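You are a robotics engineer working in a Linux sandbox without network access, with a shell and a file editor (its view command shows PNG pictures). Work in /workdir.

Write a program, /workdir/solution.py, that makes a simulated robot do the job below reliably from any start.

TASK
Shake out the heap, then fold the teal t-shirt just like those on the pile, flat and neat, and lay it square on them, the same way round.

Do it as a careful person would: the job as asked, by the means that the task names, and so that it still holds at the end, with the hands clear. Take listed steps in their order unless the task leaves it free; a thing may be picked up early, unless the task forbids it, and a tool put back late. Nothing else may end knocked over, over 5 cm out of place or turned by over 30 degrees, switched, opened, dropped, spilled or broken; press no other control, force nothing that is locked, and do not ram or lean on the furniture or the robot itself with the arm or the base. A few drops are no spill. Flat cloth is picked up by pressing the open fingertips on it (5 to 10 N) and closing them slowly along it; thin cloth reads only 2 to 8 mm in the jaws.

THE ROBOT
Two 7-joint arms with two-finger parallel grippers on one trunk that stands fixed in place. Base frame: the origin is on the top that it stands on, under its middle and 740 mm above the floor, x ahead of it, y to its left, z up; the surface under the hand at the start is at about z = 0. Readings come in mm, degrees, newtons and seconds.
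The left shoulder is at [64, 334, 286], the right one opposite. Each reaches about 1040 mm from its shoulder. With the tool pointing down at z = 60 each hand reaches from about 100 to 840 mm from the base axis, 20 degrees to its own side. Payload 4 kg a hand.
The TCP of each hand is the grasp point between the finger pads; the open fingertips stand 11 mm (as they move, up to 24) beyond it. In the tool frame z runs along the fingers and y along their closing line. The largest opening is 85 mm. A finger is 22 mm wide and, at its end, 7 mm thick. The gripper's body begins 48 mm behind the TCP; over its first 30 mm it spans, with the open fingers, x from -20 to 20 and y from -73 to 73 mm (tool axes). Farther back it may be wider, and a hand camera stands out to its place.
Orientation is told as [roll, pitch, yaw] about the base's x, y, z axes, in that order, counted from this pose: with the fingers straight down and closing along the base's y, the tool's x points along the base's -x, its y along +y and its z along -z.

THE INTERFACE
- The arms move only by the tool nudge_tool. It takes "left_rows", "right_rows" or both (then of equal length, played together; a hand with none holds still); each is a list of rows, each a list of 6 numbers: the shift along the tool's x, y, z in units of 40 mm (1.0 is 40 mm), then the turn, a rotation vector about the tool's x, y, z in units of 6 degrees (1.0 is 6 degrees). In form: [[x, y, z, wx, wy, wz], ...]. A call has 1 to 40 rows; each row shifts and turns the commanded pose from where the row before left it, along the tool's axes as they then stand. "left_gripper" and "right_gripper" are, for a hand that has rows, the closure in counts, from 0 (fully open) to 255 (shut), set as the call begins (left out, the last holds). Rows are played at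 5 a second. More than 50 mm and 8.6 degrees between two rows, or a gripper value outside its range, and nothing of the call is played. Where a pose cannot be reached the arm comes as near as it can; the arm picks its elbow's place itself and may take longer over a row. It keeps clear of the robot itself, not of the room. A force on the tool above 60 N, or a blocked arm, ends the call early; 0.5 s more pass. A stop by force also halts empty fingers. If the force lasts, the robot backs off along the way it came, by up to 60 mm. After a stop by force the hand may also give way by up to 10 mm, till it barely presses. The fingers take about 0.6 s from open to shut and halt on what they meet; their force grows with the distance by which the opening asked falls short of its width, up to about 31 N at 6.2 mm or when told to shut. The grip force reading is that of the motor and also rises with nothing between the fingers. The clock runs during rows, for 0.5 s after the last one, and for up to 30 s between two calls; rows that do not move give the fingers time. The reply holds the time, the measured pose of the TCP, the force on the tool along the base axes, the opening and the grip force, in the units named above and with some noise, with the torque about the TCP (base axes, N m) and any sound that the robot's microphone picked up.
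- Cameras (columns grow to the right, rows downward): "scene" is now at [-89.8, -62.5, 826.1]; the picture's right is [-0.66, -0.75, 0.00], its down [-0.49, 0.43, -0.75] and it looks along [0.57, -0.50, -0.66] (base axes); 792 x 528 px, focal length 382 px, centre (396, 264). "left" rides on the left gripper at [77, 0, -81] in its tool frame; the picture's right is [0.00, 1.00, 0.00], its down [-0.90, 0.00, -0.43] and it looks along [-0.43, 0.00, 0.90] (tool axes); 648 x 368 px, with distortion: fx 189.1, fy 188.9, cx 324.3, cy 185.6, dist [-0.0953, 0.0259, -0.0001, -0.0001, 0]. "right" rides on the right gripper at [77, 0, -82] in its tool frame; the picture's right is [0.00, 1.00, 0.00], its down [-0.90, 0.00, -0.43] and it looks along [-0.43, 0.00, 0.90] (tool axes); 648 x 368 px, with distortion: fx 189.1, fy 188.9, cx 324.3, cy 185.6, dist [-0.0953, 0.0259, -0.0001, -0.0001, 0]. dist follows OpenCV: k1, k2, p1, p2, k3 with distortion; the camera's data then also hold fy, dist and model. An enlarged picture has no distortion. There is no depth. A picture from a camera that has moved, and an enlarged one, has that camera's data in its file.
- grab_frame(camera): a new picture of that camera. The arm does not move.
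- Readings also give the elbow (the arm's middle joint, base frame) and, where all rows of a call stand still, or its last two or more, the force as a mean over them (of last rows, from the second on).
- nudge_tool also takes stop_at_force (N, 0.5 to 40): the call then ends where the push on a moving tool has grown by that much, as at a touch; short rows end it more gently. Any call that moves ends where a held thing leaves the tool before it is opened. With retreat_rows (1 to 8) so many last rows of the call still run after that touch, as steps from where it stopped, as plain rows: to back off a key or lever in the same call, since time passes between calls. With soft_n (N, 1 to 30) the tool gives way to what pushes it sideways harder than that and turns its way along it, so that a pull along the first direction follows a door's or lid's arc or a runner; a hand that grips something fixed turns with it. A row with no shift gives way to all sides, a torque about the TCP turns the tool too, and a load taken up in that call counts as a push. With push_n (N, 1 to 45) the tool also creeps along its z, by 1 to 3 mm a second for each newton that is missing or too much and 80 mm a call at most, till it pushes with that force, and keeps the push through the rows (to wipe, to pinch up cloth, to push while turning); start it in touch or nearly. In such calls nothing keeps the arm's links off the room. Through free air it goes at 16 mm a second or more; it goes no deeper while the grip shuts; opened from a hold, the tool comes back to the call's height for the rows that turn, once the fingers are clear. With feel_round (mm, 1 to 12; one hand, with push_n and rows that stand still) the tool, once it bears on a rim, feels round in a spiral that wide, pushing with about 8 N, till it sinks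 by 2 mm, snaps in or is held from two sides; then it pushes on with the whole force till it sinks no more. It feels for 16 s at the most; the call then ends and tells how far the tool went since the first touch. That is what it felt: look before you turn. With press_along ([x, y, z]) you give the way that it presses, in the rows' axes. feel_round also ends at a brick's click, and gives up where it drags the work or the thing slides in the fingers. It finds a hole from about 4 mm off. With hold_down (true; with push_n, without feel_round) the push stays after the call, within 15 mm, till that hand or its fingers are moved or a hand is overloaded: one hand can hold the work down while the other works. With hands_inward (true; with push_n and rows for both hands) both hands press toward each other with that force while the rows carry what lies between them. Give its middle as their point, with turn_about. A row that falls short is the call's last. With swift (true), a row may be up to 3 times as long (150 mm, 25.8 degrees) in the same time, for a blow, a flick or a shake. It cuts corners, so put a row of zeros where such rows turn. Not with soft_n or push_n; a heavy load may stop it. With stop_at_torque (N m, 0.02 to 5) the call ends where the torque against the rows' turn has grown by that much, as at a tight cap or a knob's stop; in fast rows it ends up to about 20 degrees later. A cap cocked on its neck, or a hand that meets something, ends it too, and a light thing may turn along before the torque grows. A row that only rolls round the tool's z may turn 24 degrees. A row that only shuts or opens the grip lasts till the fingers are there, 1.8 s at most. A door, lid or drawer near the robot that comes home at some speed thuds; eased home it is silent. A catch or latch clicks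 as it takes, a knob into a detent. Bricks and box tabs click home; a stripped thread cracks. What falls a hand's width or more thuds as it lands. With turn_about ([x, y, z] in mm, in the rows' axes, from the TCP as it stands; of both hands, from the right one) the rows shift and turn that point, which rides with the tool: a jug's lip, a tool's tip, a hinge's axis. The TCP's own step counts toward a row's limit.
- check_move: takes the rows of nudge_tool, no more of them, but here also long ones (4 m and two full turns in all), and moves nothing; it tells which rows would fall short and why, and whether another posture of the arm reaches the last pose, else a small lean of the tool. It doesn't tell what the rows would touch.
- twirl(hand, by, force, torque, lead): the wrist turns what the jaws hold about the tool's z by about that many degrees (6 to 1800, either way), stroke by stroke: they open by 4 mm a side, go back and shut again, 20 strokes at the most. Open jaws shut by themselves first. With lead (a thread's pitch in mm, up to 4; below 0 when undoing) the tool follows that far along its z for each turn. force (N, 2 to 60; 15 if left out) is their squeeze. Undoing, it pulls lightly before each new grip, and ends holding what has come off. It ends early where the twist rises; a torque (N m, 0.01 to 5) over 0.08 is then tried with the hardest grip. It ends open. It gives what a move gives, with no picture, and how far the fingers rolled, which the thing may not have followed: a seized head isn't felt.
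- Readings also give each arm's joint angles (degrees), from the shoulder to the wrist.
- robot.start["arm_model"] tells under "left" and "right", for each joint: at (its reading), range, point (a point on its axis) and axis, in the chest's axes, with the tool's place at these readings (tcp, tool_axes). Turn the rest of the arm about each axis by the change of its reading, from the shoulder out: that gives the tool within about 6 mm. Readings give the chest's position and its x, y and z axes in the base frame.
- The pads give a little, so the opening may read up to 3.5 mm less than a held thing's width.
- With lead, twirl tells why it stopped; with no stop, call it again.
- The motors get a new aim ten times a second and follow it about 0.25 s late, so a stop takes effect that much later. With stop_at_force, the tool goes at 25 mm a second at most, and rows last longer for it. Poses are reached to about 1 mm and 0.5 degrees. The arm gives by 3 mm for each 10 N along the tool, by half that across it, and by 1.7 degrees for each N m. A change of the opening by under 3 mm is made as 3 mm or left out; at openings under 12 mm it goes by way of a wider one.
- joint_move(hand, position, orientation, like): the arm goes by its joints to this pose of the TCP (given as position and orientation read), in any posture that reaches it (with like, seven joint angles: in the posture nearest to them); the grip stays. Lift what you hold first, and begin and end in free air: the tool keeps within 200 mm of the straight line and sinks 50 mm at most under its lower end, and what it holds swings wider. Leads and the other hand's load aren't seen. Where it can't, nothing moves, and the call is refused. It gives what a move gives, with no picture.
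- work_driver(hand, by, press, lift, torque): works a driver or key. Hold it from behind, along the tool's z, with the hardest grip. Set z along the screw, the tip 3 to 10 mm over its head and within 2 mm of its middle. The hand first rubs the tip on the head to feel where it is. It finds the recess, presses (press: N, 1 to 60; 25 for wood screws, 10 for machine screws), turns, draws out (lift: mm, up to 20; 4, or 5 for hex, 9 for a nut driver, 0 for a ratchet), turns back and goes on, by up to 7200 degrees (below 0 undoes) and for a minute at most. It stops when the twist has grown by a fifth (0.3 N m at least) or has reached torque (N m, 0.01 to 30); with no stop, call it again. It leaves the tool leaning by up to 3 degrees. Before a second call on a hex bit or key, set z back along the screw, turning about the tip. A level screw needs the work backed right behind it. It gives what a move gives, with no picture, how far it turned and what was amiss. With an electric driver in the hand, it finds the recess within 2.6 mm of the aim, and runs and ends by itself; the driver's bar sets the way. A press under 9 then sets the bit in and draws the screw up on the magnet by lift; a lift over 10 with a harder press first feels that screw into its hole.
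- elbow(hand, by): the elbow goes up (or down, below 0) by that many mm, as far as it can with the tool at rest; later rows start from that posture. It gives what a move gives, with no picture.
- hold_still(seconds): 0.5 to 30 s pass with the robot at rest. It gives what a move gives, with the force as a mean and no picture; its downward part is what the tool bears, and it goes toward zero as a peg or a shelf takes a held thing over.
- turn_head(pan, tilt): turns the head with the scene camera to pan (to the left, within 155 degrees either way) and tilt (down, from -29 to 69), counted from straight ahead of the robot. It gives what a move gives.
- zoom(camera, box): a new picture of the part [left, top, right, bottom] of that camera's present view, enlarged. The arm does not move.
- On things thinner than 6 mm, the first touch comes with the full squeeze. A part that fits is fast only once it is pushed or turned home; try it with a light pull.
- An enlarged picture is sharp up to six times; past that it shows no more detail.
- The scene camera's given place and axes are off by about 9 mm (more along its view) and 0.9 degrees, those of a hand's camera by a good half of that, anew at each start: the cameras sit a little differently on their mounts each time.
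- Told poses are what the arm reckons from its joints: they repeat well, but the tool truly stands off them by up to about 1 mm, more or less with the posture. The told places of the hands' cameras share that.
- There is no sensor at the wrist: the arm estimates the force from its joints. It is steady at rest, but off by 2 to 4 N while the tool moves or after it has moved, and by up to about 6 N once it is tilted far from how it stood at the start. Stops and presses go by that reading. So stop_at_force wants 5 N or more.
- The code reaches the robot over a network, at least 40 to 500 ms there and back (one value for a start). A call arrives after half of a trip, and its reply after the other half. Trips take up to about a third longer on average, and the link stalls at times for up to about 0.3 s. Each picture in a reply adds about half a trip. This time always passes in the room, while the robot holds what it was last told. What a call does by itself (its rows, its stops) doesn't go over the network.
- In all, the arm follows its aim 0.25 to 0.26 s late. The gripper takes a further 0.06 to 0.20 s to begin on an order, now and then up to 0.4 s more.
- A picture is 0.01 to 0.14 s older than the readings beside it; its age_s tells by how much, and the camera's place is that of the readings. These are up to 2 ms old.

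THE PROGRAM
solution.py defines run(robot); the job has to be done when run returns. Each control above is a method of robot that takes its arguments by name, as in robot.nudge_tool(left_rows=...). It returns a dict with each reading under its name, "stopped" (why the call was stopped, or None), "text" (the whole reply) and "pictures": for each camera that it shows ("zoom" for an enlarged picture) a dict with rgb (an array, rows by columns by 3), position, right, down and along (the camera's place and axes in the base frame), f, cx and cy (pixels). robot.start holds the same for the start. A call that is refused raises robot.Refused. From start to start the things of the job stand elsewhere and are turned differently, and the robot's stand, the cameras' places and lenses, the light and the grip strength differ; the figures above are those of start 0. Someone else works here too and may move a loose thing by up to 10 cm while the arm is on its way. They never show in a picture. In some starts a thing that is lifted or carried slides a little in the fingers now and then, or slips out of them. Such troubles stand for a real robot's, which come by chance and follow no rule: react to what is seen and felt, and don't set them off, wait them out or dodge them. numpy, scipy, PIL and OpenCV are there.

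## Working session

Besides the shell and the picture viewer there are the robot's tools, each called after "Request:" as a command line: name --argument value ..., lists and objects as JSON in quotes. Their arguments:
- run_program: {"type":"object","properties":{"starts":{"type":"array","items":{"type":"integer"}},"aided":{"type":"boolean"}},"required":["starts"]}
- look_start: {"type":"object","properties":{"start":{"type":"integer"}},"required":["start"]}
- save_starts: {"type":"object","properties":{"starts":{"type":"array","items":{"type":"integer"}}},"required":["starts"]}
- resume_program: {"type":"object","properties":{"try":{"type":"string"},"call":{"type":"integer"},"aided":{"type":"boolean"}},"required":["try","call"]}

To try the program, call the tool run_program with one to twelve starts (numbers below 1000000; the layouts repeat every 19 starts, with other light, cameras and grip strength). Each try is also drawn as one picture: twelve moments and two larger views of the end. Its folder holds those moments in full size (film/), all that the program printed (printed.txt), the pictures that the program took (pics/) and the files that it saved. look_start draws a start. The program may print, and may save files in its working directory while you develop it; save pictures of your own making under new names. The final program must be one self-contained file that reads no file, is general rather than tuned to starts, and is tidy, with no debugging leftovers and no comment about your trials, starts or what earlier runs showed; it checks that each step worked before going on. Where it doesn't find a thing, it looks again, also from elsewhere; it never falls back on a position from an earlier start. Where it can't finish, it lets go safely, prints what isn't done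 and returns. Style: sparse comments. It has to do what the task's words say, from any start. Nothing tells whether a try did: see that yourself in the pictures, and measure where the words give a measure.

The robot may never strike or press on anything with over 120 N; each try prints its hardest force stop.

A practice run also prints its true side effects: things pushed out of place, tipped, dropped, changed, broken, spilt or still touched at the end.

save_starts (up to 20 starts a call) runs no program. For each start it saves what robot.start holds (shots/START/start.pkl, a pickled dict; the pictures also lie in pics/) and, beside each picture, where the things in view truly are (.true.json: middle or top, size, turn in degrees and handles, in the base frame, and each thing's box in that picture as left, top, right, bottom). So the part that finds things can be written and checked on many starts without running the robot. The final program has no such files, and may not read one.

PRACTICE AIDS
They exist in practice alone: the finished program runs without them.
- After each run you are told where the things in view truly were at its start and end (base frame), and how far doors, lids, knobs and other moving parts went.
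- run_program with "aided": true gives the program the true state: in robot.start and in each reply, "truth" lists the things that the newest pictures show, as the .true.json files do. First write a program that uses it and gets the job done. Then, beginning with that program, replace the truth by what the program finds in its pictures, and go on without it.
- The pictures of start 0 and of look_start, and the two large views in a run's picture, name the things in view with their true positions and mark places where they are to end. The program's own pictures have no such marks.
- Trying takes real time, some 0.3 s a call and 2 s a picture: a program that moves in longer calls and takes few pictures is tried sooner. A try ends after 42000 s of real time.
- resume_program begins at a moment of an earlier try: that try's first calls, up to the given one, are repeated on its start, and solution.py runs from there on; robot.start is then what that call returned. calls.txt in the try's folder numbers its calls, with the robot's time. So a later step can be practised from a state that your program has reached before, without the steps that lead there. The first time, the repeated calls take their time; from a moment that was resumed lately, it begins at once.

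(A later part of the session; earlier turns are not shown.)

```bash
cd /workdir && ls && wc -l src/*.py dbg.py exp.py && cat mk.sh && cat src/g_job.py
```

```text
__pycache__
dbg.py
ed.py
en.py
exp.py
fin.py
kin0.py
lg.sh
lib0.py
lk.py
mk.sh
offl.py
old
pics
piles.pkl
pk.py
rooms.pkl
runs
seq.sh
sheet.py
shots
sites.pkl
sn.py
solution.py
sp.py
src
start0
t1.py
t2.py
t3.py
t4.py
t5.py
t6.py
t7.py
t8.py
t9.py
t_pile.py
t_pol.py
t_put.py
t_sites.py
v
vis.py
  194 src/a_kin.py
  370 src/b_plan.py
  208 src/c_see.py
  256 src/d_moves.py
  201 src/e_rig.py
  142 src/f_shape.py
  279 src/g_job.py
  112 dbg.py
   24 exp.py
 1786 total
#!/bin/bash
cd /workdir; rm -f /tmp/claim_* v/a.png; cat src/[a-y]_*.py dbg.py exp.py > solution.py; python3 -m py_compile solution.py; date


PILE_HEIGHT = 42.0
ROUGH = (60, 35, 9)


class Job:
    def __init__(self, robot):
        self.rig = Rig(robot)
        self.plan = self.rig.plan
        self.mounts = {camera: np.zeros(6) for camera in ("scene",) + HANDS}
        self.wood, self.close_views = {}, []
        self.size = np.array([229.0, 189.0])

    def view(self, camera, picture=None):
        picture = picture or self.rig.call("grab_frame", camera=camera)["pictures"][camera]
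        return View(picture, camera, self.mounts, robot_balls(self.plan.arms, {h: self.rig.joints(h) for h in HANDS}, camera))

    def learn_wood(self, view):
        grid = Grid(view.frame()[0], 600, 6.0)
        rgb, seen = view.top(grid)
        tint, where = tints(rgb), seen & (self.plan.room.inside(grid.xy) > 20)
        if where.sum() > 500:
            self.wood[view.camera] = wood_tint(tint, where)
        return self.wood[view.camera]

    def look_round(self):
        """Finds the table with the head's camera; the head turns back only as far as the walls leave room."""
        def glance(pan):
            self.rig.call("turn_head", pan=pan, tilt=62)
            return self.view("scene")

        views = [self.view("scene", self.rig.robot.start["pictures"]["scene"])] + [glance(pan) for pan in (-70, 0, 70)]
        room = find_table(views)
        for side in (1, -1):
            pans = side * np.arange(70, 146, 5)
            front = heading(np.radians(pans))
            free = np.minimum(*[room.from_wall(HEAD[:2] + 105 * front + s * 45 * left_of(front)) for s in (1, -1)]) > 20
            far = pans[max(np.cumprod(free).sum() - 1, 0)]
            if abs(far) > 100:
                views.append(glance(int(far)))
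        self.rig.call("turn_head", pan=0, tilt=62)
        return views

    def teal_places(self, views):
        grid = Grid((0, 0), 1100, 6.0)
        teal = sum(is_teal(tints(v.top(grid, 20)[0]), self.learn_wood(v)) for v in views) * (self.plan.room.inside(grid.xy) > 0) > 0
        _, _, stats, centres = cv2.connectedComponentsWithStats(cv2.morphologyEx(teal.astype(np.uint8), cv2.MORPH_OPEN, disc(1)))
        return [grid.origin + grid.cell * c[::-1] for s, c in zip(stats[1:], centres[1:]) if s[cv2.CC_STAT_AREA] * grid.cell ** 2 > 3000]

    def overlook(self, points, hands=HANDS):
        """Brings a hand's camera over the points; gives its picture."""
        rig, points = self.rig, at(points, 0)
        for cost, q, eye, hand in sorted((self.plan.viewpoint(h, rig.joints(h), points) + (h,) for h in hands), key=lambda o: o[0]):
            other = OTHER[hand]
            try:
                rig.arrange({hand: q, other: self.plan.aside(other, rig.joints(other), self.plan.arms[hand].balls(q)[None], (eye, points))})
            except Failed:
                continue
            return self.view(hand)
        raise Failed("no camera could be brought over the table")

    def enlarge(self, view, points):
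        uv, (h, w) = view.project(points), view.rgb.shape[:2]
        low, high = np.maximum(uv.min(0) - 14, 0), np.minimum(uv.max(0) + 14, (w, h))
        box = [int(c) for c in np.r_[low, high]]
        return self.view(view.camera, self.rig.call("zoom", camera=view.camera, box=box)["pictures"]["zoom"])

    def look(self, points, z, pile=False, hands=HANDS):
        """The shirt (or the pile), expected within the points, from above."""
        for _ in range(3):
            wide = self.overlook(points, hands)
            wood, middle = self.learn_wood(wide), points.mean(0)
            rough = Sight(wide, wood, self.plan.room, middle, z, middle if pile else None, 600, 4.0)
            points = dense(rough.outline, 40)
            if norm(rough.middle - wide.frame()[0][:2]) < 230 and rough.blind.mean() < 0.1:
                break
        close = self.enlarge(wide, at(rough.outline, z))
        self.close_views.append(close)
        return Sight(close, wood, self.plan.room, rough.middle, z, rough.middle if pile else None)

    def survey(self):
        views = self.look_round()
        self.plan.room = find_table(views)
        calibrate(views, self.plan.room, self.mounts)
        self.plan.room = room = find_table(views)
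        sights = [self.look(ring(place, 150), PILE_HEIGHT, True) for place in self.teal_places(views)]
        if len(sights) < 2:
            raise Failed("the heap and the pile were not both found")
        fits = [as_stack(s, PILE_HEIGHT) for s in sights]
        order = np.argsort([fit.misfit + 10 * (s.inked < 1000) for s, fit in zip(sights, fits)])
        room.pile, heap = fits[order[0]], sights[order[1]]
        self.sites = best_sites(self.plan, heap.middle)
        bare = self.sites[0][1].world(200, 0)
        for hand in HANDS:
            try:
                wide = self.overlook(ring(bare, 200), [hand])
            except Failed:
                continue
            self.learn_wood(wide)
            self.close_views.append(self.enlarge(wide, at(ring(bare, 260), 0)))
        calibrate(views + self.close_views, room, self.mounts)
        self.find_pile()
        self.find(heap.middle, 150, 15)

    def find_pile(self):
        room = self.plan.room
        room.pile = as_stack(self.look(ring(room.pile.middle, 150), PILE_HEIGHT, True), PILE_HEIGHT)

    def find(self, middle, reach=260, z=8):
        self.sight = self.look(ring(middle, reach), z)

    def choose(self, options):
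        """The best plan among options (cost, goals) that the arms can follow, or None."""
        best = best_of(self.plan, sorted(options, key=lambda o: o[0]))
        return best if best and best.fault == 0 else None

    def easiest(self, ways):
        return self.choose([(0.3 * float(self.plan.strain(goals)), goals) for goals in 2 * ways])

    def connect(self, ways, drop):
        """The best plan that joins one of the ways (cost, first keys, last keys) through the air."""
        ways = sorted(ways, key=lambda w: w[0] + 0.5 * float(self.plan.strain(w[1]) + self.plan.strain(w[2])) + wringing(*w[1:]))
        return self.choose([(cost + 0.3 * strain, goals) for cost, start, end in ways[:5] for strain, goals in bridges(self.plan, start, end, drop)])

    def carry(self, ways, drop, jaws):
        """Takes the shirt along one of the ways and looks at it again. False if there is no way."""
        plan = self.connect(ways, drop)
        if plan:
            last = len(next(iter(ways[0][2].values())))
            done = self.rig.perform(plan, jaws, -last)
            self.find(np.mean([s.tips[-6:-2, :2] for s in plan.values()], (0, 1)) if done else self.sight.middle)
        return bool(plan)

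    def trail(self):
        """Lifts the shirt by a tip, shakes it and trails it out on the table."""
        plan, ways = self.plan, []
        for hand in HANDS:
            lines = trail_lines(plan, hand, self.sites[0][1])
            for point, inward, share in self.sight.tips():
                key = Key(at(point + 16 * inward, 0), bearing(inward) + np.pi / 2, ROUGH)
                start = {hand: taking(key) + [Key(at(point + 50 * inward, 330), key.yaw, FREE, 300.0)]}
                ways += [(cost + 12 * share + plan.rng.random(), start, {hand: trailing(line)}) for cost, line in lines]
        return self.carry(ways, 500, 45)

    def stretch(self):
        """Lifts the shirt by two far tips and lays it down between them."""
        tips = self.sight.tips()
        a, b = min(itertools.product(tips, tips), key=lambda t: 10 * (t[0][2] + t[1][2]) - norm(t[0][0] - t[1][0]) / 40)
        span, across = norm(a[0] - b[0]) - 30, bearing(a[0] - b[0]) + np.pi / 2
        if span < 340:
            return False
        keys, ways = [Key(at(p + 16 * inward, 0), bearing(inward) + np.pi / 2, ROUGH) for p, inward, _ in (a, b)], []
        for pair in PAIRS:
            for cost, place in spread_places(self.plan, pair, span, self.sites[0][1]):
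                ways += [(cost, {h: taking(k) + [Key(at(k.tip, 260), across + np.pi * round((k.yaw - across) / np.pi), LOOSE, 300.0)] for h, k in zip(hands, keys)},
                          both(pair, lambda s: spreading(place, s, span))) for hands in PAIRS]
        return self.carry(ways, 350, 45)

    def hang(self, frame, grips, flip):
        """Lifts the shirt by two points (u, v) of its frame, so that it hangs out, and lays it on a site, turned over or not."""
        way = left_of(grips[1] - grips[0])
        edge = Frame(grips.mean(0), bearing(way * np.sign(way @ ((230, 0) - grips[0]))))
        hold, mirror = frame.moved(*edge.origin, edge.angle), -1 if flip else 1
        span, drop = norm(way) + 3, edge.local(Pattern.EDGE)[:, 0].max() + 12
        points = dict(zip(np.sign(edge.local(grips)[:, 1]), frame.world(*grips.T)))
        landing = (Pattern.EDGE[::8] + 60 * heading(edge.angle)) * (1, mirror)
        ways = []
        for cost, site in self.sites:
            place = site.moved(edge.origin[0], mirror * edge.origin[1], mirror * edge.angle)
            ways += [(0.5 * (cost + crowding(self.plan, site, landing, -80, 10, 10)), both(pair, lambda s: lifting(hold, points[s], s, span, drop)),
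                      both(pair[::mirror], lambda s: laying(place, s, span, drop, 40 if flip else 5))) for pair in PAIRS]
        return self.carry(ways, drop, 34)

    def rehang(self, shape, tried):
        """Hangs the shirt by the edge that leaves its flaws free to fall out."""
        frame, holds, hems = shape.frame, {}, []
        flap, rumpled = shape.flaw(lambda u, v: u > 400) > 20, shape.flaw(lambda u, v: u < 230) > 22
        for s in (1, -1):
            (corner, hem), (_, sleeve) = self.sight.corners(frame, s)
            if norm(corner - OUTLINE[1] * (1, s)) < 50:
                hems.append(hem)
                if norm(hem - sleeve) > 220:
                    holds[s] = min(shape.flaw(lambda u, v: v * s > 120) / 15, 3) + 2 * flap + rumpled, [hem, sleeve]
        if len(hems) == 2:
            holds[2] = 1.0 if flap else 4.0, hems
        if shape.flaw(lambda u, v: (u > 372) & (abs(v) > 90)) < 25:
            v = P['shoulder']
            holds[3] = 4 * flap + P.get('sh', 2) * (not rumpled), [frame.local(self.sight.grip(frame.world(np.interp(v, OUTLINE[7:3:-1, 1], OUTLINE[7:3:-1, 0]), s * v), -heading(frame.angle), P['grip'])) for s in (1, -1)]
        options = [(cost + 2.0 * (flip != shape.face_up) + 0.5 * flip + 1.2 * tried[-3:].count((edge, shape.face_up)), edge, flip)
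                   for edge, (cost, _) in holds.items() for flip in (False, True)]
        for _, edge, flip in sorted(options):
            log(' try edge', edge, 'flip', flip)
            if self.hang(frame, np.array(holds[edge][1]), flip):
                tried.append((edge, shape.face_up))
                return True
        return False

    def foldable(self, frame):
        """Whether the shirt has room where it lies and the arms can fold and lift it there."""
        if crowding(self.plan, frame, HULL, -5, 10, 0) > 1:
            return False
        pile = self.plan.room.pile
        return (self.easiest([both(pair, lambda s: hem_folding(frame, s)) for pair in PAIRS])
                and self.connect([(0, *turning_over(pair, frame.moved(200), pile.fold, pile.height)) for pair in PAIRS] * 2, 230))

    def spread(self):
        """Shakes the shirt out till it lies flat, face down, where it can be folded."""
        tried, last = [], None
        for attempt in range(P.get('attempts', 30)):
            shape = Pattern(self.sight) if self.sight.area > 75000 else None
            if shape and shape.match > 0.38:
                if last and not shape.face_up and shape.untidiness() < 1 + 0.1 * max(len(tried) - 3, 0) and P.get('ok', bool)(tried or [0]) and self.foldable(shape.frame):
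                    return shape
                if self.rehang(shape, tried):
                    last = self.rehang
                    continue
            moves = [self.stretch, self.trail] if last not in (None, self.stretch) else [self.trail, self.stretch]
            last = next((move for move in moves if move()), None)
        raise Failed("the shirt could not be spread out flat")

    def turn_in(self, frame, side, corners, height):
        """Folds corners (u, v, where v is to end) over, with both hands if the arms allow it, else only the last."""
        keys = [side_folding(frame, side, *corner, height) for corner in corners]
        for options in ([dict(zip(pair, keys)) for pair in PAIRS if len(keys) == 2], [{h: keys[-1]} for h in HANDS]):
            plan = self.easiest(options)
            if plan:
                return self.rig.perform(plan)
        raise Spoilt("a side is out of reach")

    def fold_sides(self, frame):
        """Folds both sides in, a little further at the hem, which will lie hidden. Gives the strip."""
        line = half = np.array([P['hem'], self.size[1] / 2 - 3])
        known = Pattern.EDGE[Pattern.EDGE[:, 1] < 60]
        for side, height in ((1, 10), (-1, 20)):
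            for attempt in range(5):
                corners = []
                for (point, (u, v)), limit, flat, bend in zip(self.sight.corners(frame, side), line, (142, 232), P.get('bend', (26, 42))):
                    if side * point[1] > limit + 28:
                        slack = (flat - side * v) / 2 if abs(flat - side * v) < 30 else 0
                        corners.append((u, side * v, 2 * limit + bend - side * v - slack))
                if not corners or attempt == 4:
                    break
                self.turn_in(frame, side, corners, height)
                self.find(frame.world(210, 0))
                frame = self.sight.fit(frame, known)
            got = np.array([self.sight.side(frame, side, *zone) for zone in ((20, 130), (230, 360))])
            log('side', side, 'line', line, 'got', got)
            if corners or np.abs(got - line).max() > P.get('slip', 18):
                raise Spoilt("a side did not fold straight")
            line = half - (got - half) / 2
            known = np.vstack([known[known[:, 1] > -60], dense(np.stack([(75, 295), got], -1))])
        return as_stack(self.sight, 20, frame.angle)

    def fold_hem(self, strip):
        """Folds the hem up toward the collar. Gives the folded shirt, which lies face down."""
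        sides = [self.sight.side(strip.fold, s, 10, 70) for s in (1, -1)]
        hem, end = strip.fold.moved(0, (sides[0] - sides[1]) / 2), 2 * (strip.length - P.get('length', 224)) - 58
        log('strip', strip.length, strip.width, strip.misfit, strip.stray, 'sides', sides, 'end', end)
        plan = self.easiest([both(pair, lambda s: hem_folding(hem, s, sum(sides) - 44, end)) for pair in PAIRS])
        if not plan:
            raise Spoilt("the hem is out of reach")
        self.rig.perform(plan)
        self.find(strip.world(-110, 0), 200, 18)
        packet = as_stack(self.sight, 35, strip.angle)
        log('packet', packet.length, packet.width, packet.misfit, packet.stray)
        if np.abs(np.array([packet.length, packet.width]) - self.size).max() > 30 or packet.stray > 20:
            raise Spoilt("the hem did not fold up neatly")
        return packet

    def put_on_pile(self, packet):
        """Lifts the folded shirt by its fold and lays it on the pile, face up."""
        self.find_pile()
        pile, span = self.plan.room.pile, packet.width - 46
        goal = pile.fold.moved((pile.length - packet.length) / 2 + 18)
        plan = self.connect([(0, *turning_over(pair, packet.fold, goal, pile.height, span)) for pair in PAIRS] * 2, 230)
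        if not plan:
            raise Spoilt("the pile is out of reach")
        return self.rig.perform(plan, P['jaws'], -6)
```

```bash
cd /workdir && cat src/d_moves.py
```

```text
LENGTH, WIDTH, SLEEVE = 420.0, 314.0, np.array([320.0, 249.0])
OUTLINE = np.array([(0, 0), (0, 156), (253, 160), (245, 201), SLEEVE, (378, 150), (402, 100), (424, 50), (415, 20), (414, 0)], float)
PAIRS = (HANDS, HANDS[::-1])
CARRY = (10, 55, 28)
P = dict(drag=35, hem=76, twist=20, untwist=5, span=115)


def both(pair, keys):
    """Goals from keys(side): the pair's first hand works on the side v > 0."""
    return {hand: keys(side) for hand, side in zip(pair, (1, -1))}


def above(key, rise=100.0):
    return Key(key.tip + rise * UP, key.yaw)


def taking(key):
    return [above(key), key]


def leaving(key, way):
    """Keys that let go at key and stroke the pinched cloth flat along way."""
    end = Key(key.tip + at(way, 0), key.yaw, None, 80.0)
    return [key, end, above(end)]


def folding(start, end, yaw, height, rise=0.8):
    """Keys that take an edge at start and turn it over to end."""
    keys = []
    for t, play in zip(np.linspace(0, np.pi, 7), (PINCH, None, None, CARRY, None, None, PINCH)):
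        z = rise * norm(end - start) / 2 * np.sin(t) + height * t / np.pi
        keys.append(Key(at(start + (end - start) * (1 - np.cos(t)) / 2, z), yaw, play))
    return [above(keys[0])] + keys[:-1] + leaving(keys[-1], 45 * unit(end - start))


def laying(place, side, span, drop, stroke=5):
    """Keys that lay down what hangs by drop from two points; they end astride the place, with the cloth along its u."""
    v = side * span / 2
    return ([place.key(drop + 70, v, drop + 10, LOOSE), place.key(0.62 * drop, v, 0.5 * drop, LOOSE), place.key(70, v, 45)]
            + leaving(place.key(0, v, 8, SET_DOWN), -stroke * heading(place.angle)))


def lifting(hold, point, side, span, drop):
    u, v = hold.local(point)
    return taking(hold.key(u, v, -1, (25, 35, 9))) + [hold.key(u + 15, v, 90), hold.key(120, side * span / 2, 0.9 * drop, LOOSE, 300.0)]


def hem_laying(site, side):
    return laying(site.moved(12), side, WIDTH - 30, LENGTH)


def shoulder_laying(site, side):
    return laying(site.moved(370, 0, np.pi), side, 270, 380)


def trailing(line):
    shakes = [line.key(u, 0, z, None, 520.0) for u, z in ((70, 440), (-50, 500), (70, 440), (-50, 500))]
    return [line.key(0, 0, 500, FREE)] + shakes + [line.key(20, 0, 440, LOOSE), line.key(280, 0, 190, LOOSE, 300.0), line.key(440, 0, 50)] + leaving(line.key(510, 0, 15, SET_DOWN), 30 * heading(line.angle))


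def spreading(place, side, span):
    v = side * span / 2
    return [place.key(330, v, 400, LOOSE), place.key(400, v, 320), place.key(280, v, 210, LOOSE), place.key(110, v, 70)] + leaving(place.key(0, v, 12, (60, 50, 30)), -30 * heading(place.angle))


def side_folding(frame, side, u, v, end, height):
    return folding(frame.world(u, side * v), frame.world(u, side * end), frame.angle + np.pi * (side < 0), height)


def hem_folding(hem, side, span=105, end=355):
    return folding(hem.world(12, side * span / 2), hem.world(end, side * span / 2), hem.angle + np.pi / 2, 22)


def picking_up(fold, side):
    v = side * P['span'] / 2
    return taking(fold.key(8, v, 0, PINCH)) + [fold.key(40, v, 110), fold.key(150, v, 300, LOOSE)]


def putting_down(fold, side, floor):
    """Keys that lay a folded shirt down; the grips are twisted inward till it lands, or its flaps would roll open."""
    v = side * P['span'] / 2
    return [fold.key(225 + P['drag'], v, floor + 250, (25, 8, 50), 230.0, P['twist'] * side), fold.key(110 + 0.7 * P['drag'], v, floor + 120, (20, 5, 35), 150.0, P['twist'] * side),
            fold.key(45, v, floor + 45, None, 130.0), fold.key(6, v, floor + 16, (15, 10, 25), 100.0, P['untwist'] * side),
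            fold.key(-6, v, floor + 45, None, 80.0), fold.key(-10, v, floor + 115)]


def turning_over(pair, fold, goal, floor):
    """The two ends of the way of a folded shirt that is taken at its fold and laid on its other face."""
    return both(pair, lambda s: picking_up(fold, s)), both(pair[::-1], lambda s: putting_down(goal, s, floor))


def dense(points, step=8.0):
    along = np.r_[0, np.cumsum(norm(np.diff(points, axis=0)))]
    return np.stack([np.interp(np.arange(0, along[-1], step), along, c) for c in points.T], -1)


def mirrored(half):
    return np.vstack([half, half[-2::-1] * (1, -1)])


HULL = dense(mirrored(OUTLINE[[0, 1, 4, 6, 7, 9]]), 35)


def crowding(plan, frame, points, edge=15.0, pile=25.0, robot=15.0):
    """How badly points (u, v) of a batch of frames come too near the table's edge, the pile or the robot's feet."""
    u, v = np.asarray(points, float).T
    xy = Frame(frame.origin[..., None, :], frame.angle[..., None]).world(u, v)
    return (excess(edge - plan.room.inside(xy), 15) + excess(pile - plan.room.from_pile(xy), 15) + excess(robot - plan.from_robot(xy), 15)).max(-1)


def patch(u0, u1, v):
    return [(a, b) for a in np.linspace(u0, u1, int((u1 - u0) / 55) + 2) for b in np.linspace(-v, v, int(v / 27) + 2)]


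def search(plan, cost, low, high, count=6, size=1500):
    """A few well-spread points between low and high where cost (of a batch) is small."""
    low, high = np.array(low, float), np.array(high, float)
    x = plan.rng.random((size, len(low)))
    for noise in (0.05, 0.025, 0.012, 0.005, None):
        c = cost(low + x * (high - low))
        seeds = []
        for i in np.argsort(c):
            if not seeds or np.abs(x[seeds] - x[i]).max(-1).min() > 0.06:
                seeds.append(i)
                if len(seeds) >= (count if noise is None else 4 * count):
                    break
        if noise is None:
            return [(c[i], low + x[i] * (high - low)) for i in seeds]
        x = np.vstack([x[seeds], np.clip(np.repeat(x[seeds], size // (8 * count), 0) + plan.rng.normal(0, noise, (len(seeds) * (size // (8 * count)), len(low))), 0, 1)])


def brushing(plan, goals, drop):
    """How badly cloth that hangs drop mm from the tips comes near the robot or leaves the table."""
    lines = [steps([3] * (len(keys) - 1)) @ np.stack(np.broadcast_arrays(*[k.tip for k in keys]), -2) for keys in goals.values()]
    tips = np.concatenate([lines[0] * t + lines[-1] * (1 - t) for t in np.linspace(0, 1, 4 * len(lines) - 3)], -2)
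    xy, top = tips[..., :2], tips[..., 2]
    post = [np.stack([POST[1, 0] / POST[1, 2] * np.maximum(z, 0), 0 * z], -1) for z in (top, top - drop)]
    near = np.min([segment_distance(xy, *post) - 30] + [norm(xy - arm.shoulder[:2]) - 55 for arm in plan.arms.values()], 0)
    return (excess(70 - near, 40) + excess(40 - plan.room.inside(xy), 80)).max(-1)


def bridge(starts, ends, x, long_way=False):
    """Joins two sets of keys by a bow; x holds its bulge (x, y, z) and extra turn at the middle."""
    a, b = np.array([k[-1].tip for k in starts.values()]), np.array([ends[h][0].tip for h in starts])
    da, db = a[0] - a[-1], b[0] - b[-1]
    turn = wrap(bearing(db) - bearing(da))
    turn -= 2 * np.pi * np.sign(turn) * long_way
    goals = {}
    for h, side in zip(starts, (0.5, -0.5)):
        first, last = starts[h][-1].yaw, ends[h][0].yaw
        fix = np.pi * round((first + turn - last) / np.pi)
        keys = []
        for t in (0.25, 0.5, 0.75):
            bow = 4 * t * (1 - t)
            line = at(heading(bearing(da) + t * turn + bow * x[..., 3]) * (norm(da) * (1 - t) + norm(db) * t), 0)
            play = (LOOSE if len(starts) == 2 else FREE) if t == 0.5 or abs(turn) > 1.5 else None
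            keys.append(Key(a.mean(0) * (1 - t) + b.mean(0) * t + bow * x[..., :3] + side * line, first + t * (last + fix - first) + bow * x[..., 3], play, 300.0))
        goals[h] = starts[h] + keys + [Key(k.tip, k.yaw + fix, k.play, k.speed, k.twist * np.cos(fix)) for k in ends[h]]
    return goals


def bridges(plan, starts, ends, drop, count=2):
    """The most promising ways from the keys starts to the keys ends, with their strain."""
    inner = {h: [Key(k[-1].tip, k[-1].yaw, LOOSE)] for h, k in starts.items()}, {h: [Key(k[0].tip, k[0].yaw, LOOSE)] for h, k in ends.items()}
    found = []
    for long_way in (False, True)[:len(starts)]:
        def cost(x):
            goals = bridge(*inner, x, long_way)
            return plan.strain(goals) + brushing(plan, goals, drop) + norm(x / (300, 300, 150, 1.2)) ** 2 + 2 * long_way
        found += [(c, bridge(starts, ends, x, long_way)) for c, x in search(plan, cost, (-500, -500, 0, -1), (500, 500, 120, 1), count, 200)]
    return sorted(found, key=lambda f: f[0])[:count]


def best_of(plan, options, enough=1.0):
    """Solves options (extra cost, goals) in their order till one is good enough."""
    best = None
    for extra, goals in options:
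        if best and best.total < extra:
            continue
        solved = plan.solve(goals)
        solved.total = solved.cost + extra + 100 * (solved.fault > 0)
        if best is None or solved.total < best.total:
            best = solved
        if best.total < extra + enough:
            break
    return best


def ring(middle, radius):
    return middle[:2] + radius * heading(np.arange(12) * np.pi / 6)


def wringing(starts, ends):
    """Cost of how far the cloth is carried and turned between two sets of keys."""
    a, b = np.array([k[-1].tip for k in starts.values()]), np.array([ends[h][0].tip for h in starts])
    return float(norm(a.mean(0) - b.mean(0)) / 600 + excess(abs(wrap(bearing(a[0] - a[-1]) - bearing(b[0] - b[-1]))) - 0.8, 1.0))


def frames(plan, cost, middle, reach, count=3, size=900):
    """Frames within reach of middle where cost (of a batch of frames) is small."""
    found = search(plan, lambda x: cost(Frame(x[:, :2], x[:, 2])), np.r_[middle - reach, -3.3], np.r_[middle + reach, 3.3], count, size)
    return [(c, Frame(x[:2], x[2])) for c, x in found]


def easiest(plan, keys):
    return np.min([plan.strain(both(pair, keys)) for pair in PAIRS], 0)


def trail_lines(plan, hand, site):
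    def cost(middle):
        line = middle.moved(-280)
        ends = easiest(plan, lambda s: taking(line.key(280 + 240 * s, 0, 0, PINCH)))
        return (crowding(plan, line, patch(20, 550, 50), 60, 60, 50) + 0.5 * plan.strain({hand: trailing(line)}) + ends
                + brushing(plan, {hand: trailing(line)[:6]}, 500) + (norm(middle.origin - site.world(210, 0)) / 250) ** 2)
    return [(c, f.moved(-280)) for c, f in frames(plan, cost, site.world(210, 0), 400, 2)]


def spread_places(plan, pair, span, site):
    def cost(middle):
        place = middle.moved(-160)
        goals = both(pair, lambda s: spreading(place, s, span))
        hem = easiest(plan, lambda s: taking(place.key(280, 140 * s, 0, PINCH)))
        return (crowding(plan, place, patch(0, 60, span / 2 + 15) + patch(60, 340, 170), 40, 45, 35) + 0.5 * plan.strain(goals) + hem
                + 0.3 * brushing(plan, goals, 300) + (norm(middle.origin - site.world(210, 0)) / 250) ** 2)
    return [(c, f.moved(-160)) for c, f in frames(plan, cost, site.world(210, 0), 400, 2)]


def best_sites(plan, heap):
    """Places to fold the shirt at, with their cost, that all later steps can be done from."""
    pile = plan.room.pile
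    shape = np.vstack([HULL, mirrored(OUTLINE), patch(0, 410, 150)])

    def cost(middle):
        site = middle.moved(-210)
        sides = sum(np.min([plan.strain({h: side_folding(site, s, u, v, 215 - v, 10)}) for h in HANDS], 0) for s in (1, -1) for u, v in (SLEEVE, (20, 145)))
        across = excess(110 - segment_distance(POST_FOOT.mean(0), middle.origin, pile.middle), 60) + excess(110 - segment_distance(POST_FOOT.mean(0), middle.origin, heap), 110)
        return (crowding(plan, site, shape, 22, 40, 30) + 0.1 * crowding(plan, site, patch(-70, 0, 150) + patch(420, 490, 150), -120, 0, 0) + across
                + 0.4 * (sum(easiest(plan, lambda s: keys(site, s)) for keys in (hem_laying, shoulder_laying, hem_folding)) + sides)
                + easiest(plan, lambda s: picking_up(middle, s)) + excess(np.abs(wrap(pile.angle - site.angle - np.pi)) - 1.2, 1.5))

    sites = []
    for c, middle in frames(plan, cost, np.zeros(2), 850, 12, 4000):
        site = middle.moved(-210)
        if len(sites) == 5 or any(norm(site.origin - s.origin) < 60 and abs(wrap(site.angle - s.angle)) < 0.3 for _, s in sites):
            continue
        tasks = [[(0, both(p, lambda s: keys(site, s))) for p in PAIRS] for keys in (shoulder_laying, hem_folding)]
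        tasks.append([(0.1 * strain, goals) for p in PAIRS for strain, goals in
                      bridges(plan, *turning_over(p, site.moved(200), pile.fold, pile.height), 230, 1)])
        total = sum(best_of(plan, sorted(t, key=lambda o: float(plan.strain(o[1])))).total for t in tasks)
        if total < 100:
            sites.append((c + total, site))
    if not sites:
        raise Failed("there is no room to fold the shirt")
    return sorted(sites, key=lambda s: s[0])
```

```bash
cd /workdir && cat src/e_rig.py
```

```text
class Rig:
    """The robot, with the poses that its hands were last told."""

    def __init__(self, robot):
        self.robot = robot
        self.plan = Planner(robot.start)
        self.now = robot.start
        self.told = {h: self.pose(h) for h in HANDS}

    def pose(self, hand):
        return np.array(self.now[hand + "_position"], float), attitude(np.radians(self.now[hand + "_orientation"])[::-1])

    def joints(self, hand):
        return np.radians(self.now[hand + "_joint angles"])

    def tip(self, hand):
        return self.told[hand][0] + finger_offset(self.told[hand][1])

    def holds(self, hand):
        return 0.6 < self.now[hand + "_opening"] < 30

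    def balls(self, hand):
        return self.plan.arms[hand].balls(self.joints(hand))

    def call(self, name, **arguments):
        reply = getattr(self.robot, name)(**arguments)
        if "left_position" in reply:
            self.now = reply
        return reply

    def rows(self, hand, p, R):
        p, R = np.vstack([self.told[hand][0], p]), np.concatenate([self.told[hand][1][None], R])
        back = np.swapaxes(R[:-1], -1, -2)
        return np.hstack([(back @ np.diff(p, axis=0)[..., None])[..., 0] / 40, np.degrees(rotvec(back @ R[1:])) / 6])

    def play(self, poses, jaws=None, **options):
        """Plays poses (per hand, one a row). True if all were reached."""
        for i in range(0, len(next(iter(poses.values()))[0]), 40):
            part = {h: (p[i:i + 40], R[i:i + 40]) for h, (p, R) in poses.items()}
            rows = {h: self.rows(h, *part[h]) for h in part}
            arguments = {h + "_rows": r.round(5).tolist() for h, r in rows.items()}
            if any(norm(r[:, :3]).max() > 1.24 or norm(r[:, 3:]).max() > 1.42 for r in rows.values()):
                arguments["swift"] = True
            if jaws is not None:
                arguments.update({h + "_gripper": int(np.clip(round(255 - jaws * 3), 0, 255)) for h in part})
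            reached = not self.call("nudge_tool", **arguments, **options)["stopped"]
            for h, (p, R) in part.items():
                here, axes = self.pose(h)
                reached = reached and norm(here - p[-1]) < 15 and norm(rotvec(axes.T @ R[-1])) < 0.1
                self.told[h] = (p[-1], R[-1])
            if not reached:
                self.told.update({h: self.pose(h) for h in part})
                return False
        return True

    def sweep(self, ways, speed=230.0, **options):
        """Goes through finely spaced poses, with the hands in step."""
        spin_rate = np.clip(np.asarray(speed) / 28, 8, 16)
        times = np.max([np.maximum(norm(np.diff(p, axis=0)) * 5 / speed, np.degrees(norm(rotvec(np.swapaxes(R[:-1], -1, -2) @ R[1:]))) / spin_rate)
                        for p, R in ways.values()], 0)
        times = np.r_[0, np.cumsum(times + 1e-6)]
        n = int(np.ceil(times[-1]))
        s = np.interp(np.arange(1, n + 1) / n * times[-1], times, np.arange(len(times)))
        i = np.minimum(s.astype(int), len(times) - 2)
        f = (s - i)[:, None]
        return self.play({h: (p[i] * (1 - f) + p[i + 1] * f, R[i] @ rotmat(f * rotvec(np.swapaxes(R[i], -1, -2) @ R[i + 1])))
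                          for h, (p, R) in ways.items()}, **options)

    def glide(self, goals, speed=230.0, **options):
        """Leads the fingertips through points; goals holds per hand the points and their attitudes (or None)."""
        ways = {}
        for h, (tips, angles) in goals.items():
            tips, first = np.atleast_2d(tips), attitude_of(self.told[h][1])
            angles = np.tile(first, (len(tips), 1)) if angles is None else np.atleast_2d(angles)
            first[0] = angles[0, 0] + wrap(first[0] - angles[0, 0])
            along = steps([10] * len(tips))
            R = attitude(along @ np.vstack([first, angles]))
            ways[h] = along @ np.vstack([self.tip(h), tips]) - finger_offset(R), R
        return self.sweep(ways, np.repeat(np.broadcast_to(speed, len(tips)), 10), **options)

    def jaws(self, hands, opening, rows=3):
        creep = np.outer(np.arange(1, rows + 1) * 0.4, UP)
        return self.play({h: (self.told[h][0] + creep, np.tile(self.told[h][1], (rows, 1, 1))) for h in hands}, jaws=opening)

    def travel(self, hand, goal):
        """Takes a hand through free air to the posture goal."""
        arm = self.plan.arms[hand]
        for _ in range(2):
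            stops = self.plan.route(hand, self.joints(hand), goal, self.balls(OTHER[hand]))
            for q in [] if stops is None else stops:
                p, R = arm.forward(q)[:2]
                try:
                    self.call("joint_move", hand=hand, position=p.tolist(), like=np.degrees(q).tolist(),
                              orientation=np.degrees(attitude_of(R))[::-1].tolist())
                except self.robot.Refused:
                    break
                finally:
                    self.told[hand] = self.pose(hand)
                if np.degrees(np.abs(self.joints(hand) - q).max()) > 20:
                    break
            if np.degrees(np.abs(self.joints(hand) - goal).max()) <= 20 and norm(self.told[hand][0] - arm.forward(goal)[0]) < 15:
                return True
        return False

    def arrange(self, goals):
        """Takes the arms to their postures one by one; one makes way where the other is held up."""
        arms = self.plan.arms
        there = {h: np.abs(self.joints(h) - q).max() < 0.01 for h, q in goals.items()}
        for attempt in range(5):
            for h in sorted(goals, key=lambda h: -gap_between(arms[h].balls(goals[h]), self.balls(OTHER[h]))):
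                there[h] = there[h] or self.travel(h, goals[h])
            if all(there.values()):
                return
            held_up = [h for h in goals if not there[h]][attempt % 2 - 1 if not any(there.values()) else 0]
            mover = held_up if attempt in (1, 3) else OTHER[held_up]
            other = OTHER[mover]
            between = self.joints(other) + np.linspace(0, 1, 8)[:, None] * (goals[other] - self.joints(other))
            if self.travel(mover, self.plan.aside(mover, self.joints(mover), arms[other].balls(between), must=True)):
                there[mover] = False
        raise Failed("the arms found no way")

    def get_ready(self, plan):
        goals = {h: s.way[0] for h, s in plan.items()}
        for h, s in plan.items():
            if OTHER[h] not in goals:
                goals[OTHER[h]] = self.plan.aside(OTHER[h], self.joints(OTHER[h]), self.plan.arms[h].balls(s.way))
        self.arrange(goals)

    def pinch(self, plan, jaws):
        """Sets the fingers down at the second key and shuts them; an empty hand tries once more, further into the cloth."""
        self.get_ready(plan)
        hands = list(plan)
        for deeper in (0, 9):
            tips = {h: plan[h].tips[1] + at(deeper * heading(plan[h].keys[1].yaw - np.pi / 2), -deeper / 6) for h in hands}
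            if not self.glide({h: (tips[h] + 30 * UP, plan[h].angles[1]) for h in hands}, 120.0, jaws=jaws + deeper):
                break
            self.glide({h: (tips[h], plan[h].angles[1]) for h in hands}, 40.0)
            self.jaws(hands, 0)
            hands = [h for h in plan if not self.holds(h)]
            if not hands:
                return True
        self.let_go(plan, jaws)
        return False

    def follow(self, plan):
        return self.glide({h: (s.tips, s.angles) for h, s in plan.items()}, [k.speed for k in next(iter(plan.values())).keys])

    def lead(self, plan):
        """Carries on from the first key through the others, after a stop too. True if nothing stopped or slipped."""
        first = 1
        for attempt in range(3):
            ahead = plan.part(first, None)
            if not any(self.holds(h) for h in plan):
                break
            if self.follow(ahead):
                return attempt == 0 and all(self.holds(h) for h in plan)
            away = sum(norm(s.tips - self.tip(h)) for h, s in ahead.items())
            first += min(away.argmin() + 1, len(away) - 1)
        return False

    def revise(self, plan):
        """The plan, or a better one from here on if the elbows have drifted so that it would hit something."""
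        still = self.balls(OTHER[next(iter(plan))])
        fault = self.plan.foresee(plan, {h: self.joints(h) for h in plan}, still)
        goals = {h: [Key(self.tip(h), s.keys[0].yaw, FREE)] + s.keys[1:] for h, s in plan.items()}
        begin = {h: (self.joints(h), attitude_of(self.told[h][1]), s.lean) for h, s in plan.items()}
        for _ in range(3):
            if fault > 0:
                other = self.plan.solve(goals, begin, still)
                log('  revise', fault, other.fault)
                if other.fault < fault:
                    plan, fault = other, other.fault
        return plan

    def let_go(self, plan, opening=26):
        """Opens the fingers and draws them back, by the plan's last two keys if they are near them."""
        self.jaws(plan, opening)
        if all(norm(s.tips[-3] - self.tip(h)) < 20 for h, s in plan.items()) and self.follow(plan.part(-2, None)):
            return
        self.glide({h: (at(self.tip(h), max(self.tip(h)[2] + 1, 120)), None) for h in plan})

    def perform(self, plan, jaws=34, pause=None, or_back=False):
        """Pinches at the second key, carries to the last but two and lets go. True if all went as planned.

        With or_back, cloth that has slipped from a hand before the key pause is brought back instead.
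        """
        if not self.pinch(plan, jaws):
            return False
        plan, done = plan.part(1, None), True
        if pause:
            done = self.lead(plan.part(pause + 1))
            if or_back and not all(self.holds(h) for h in plan):
                self.lead(plan.part(pause, 0, -1))
                self.let_go(plan)
                return False
            plan = self.revise(plan.part(pause, None))
        done = self.lead(plan.part(-2)) and done
        self.let_go(plan)
        return done
```

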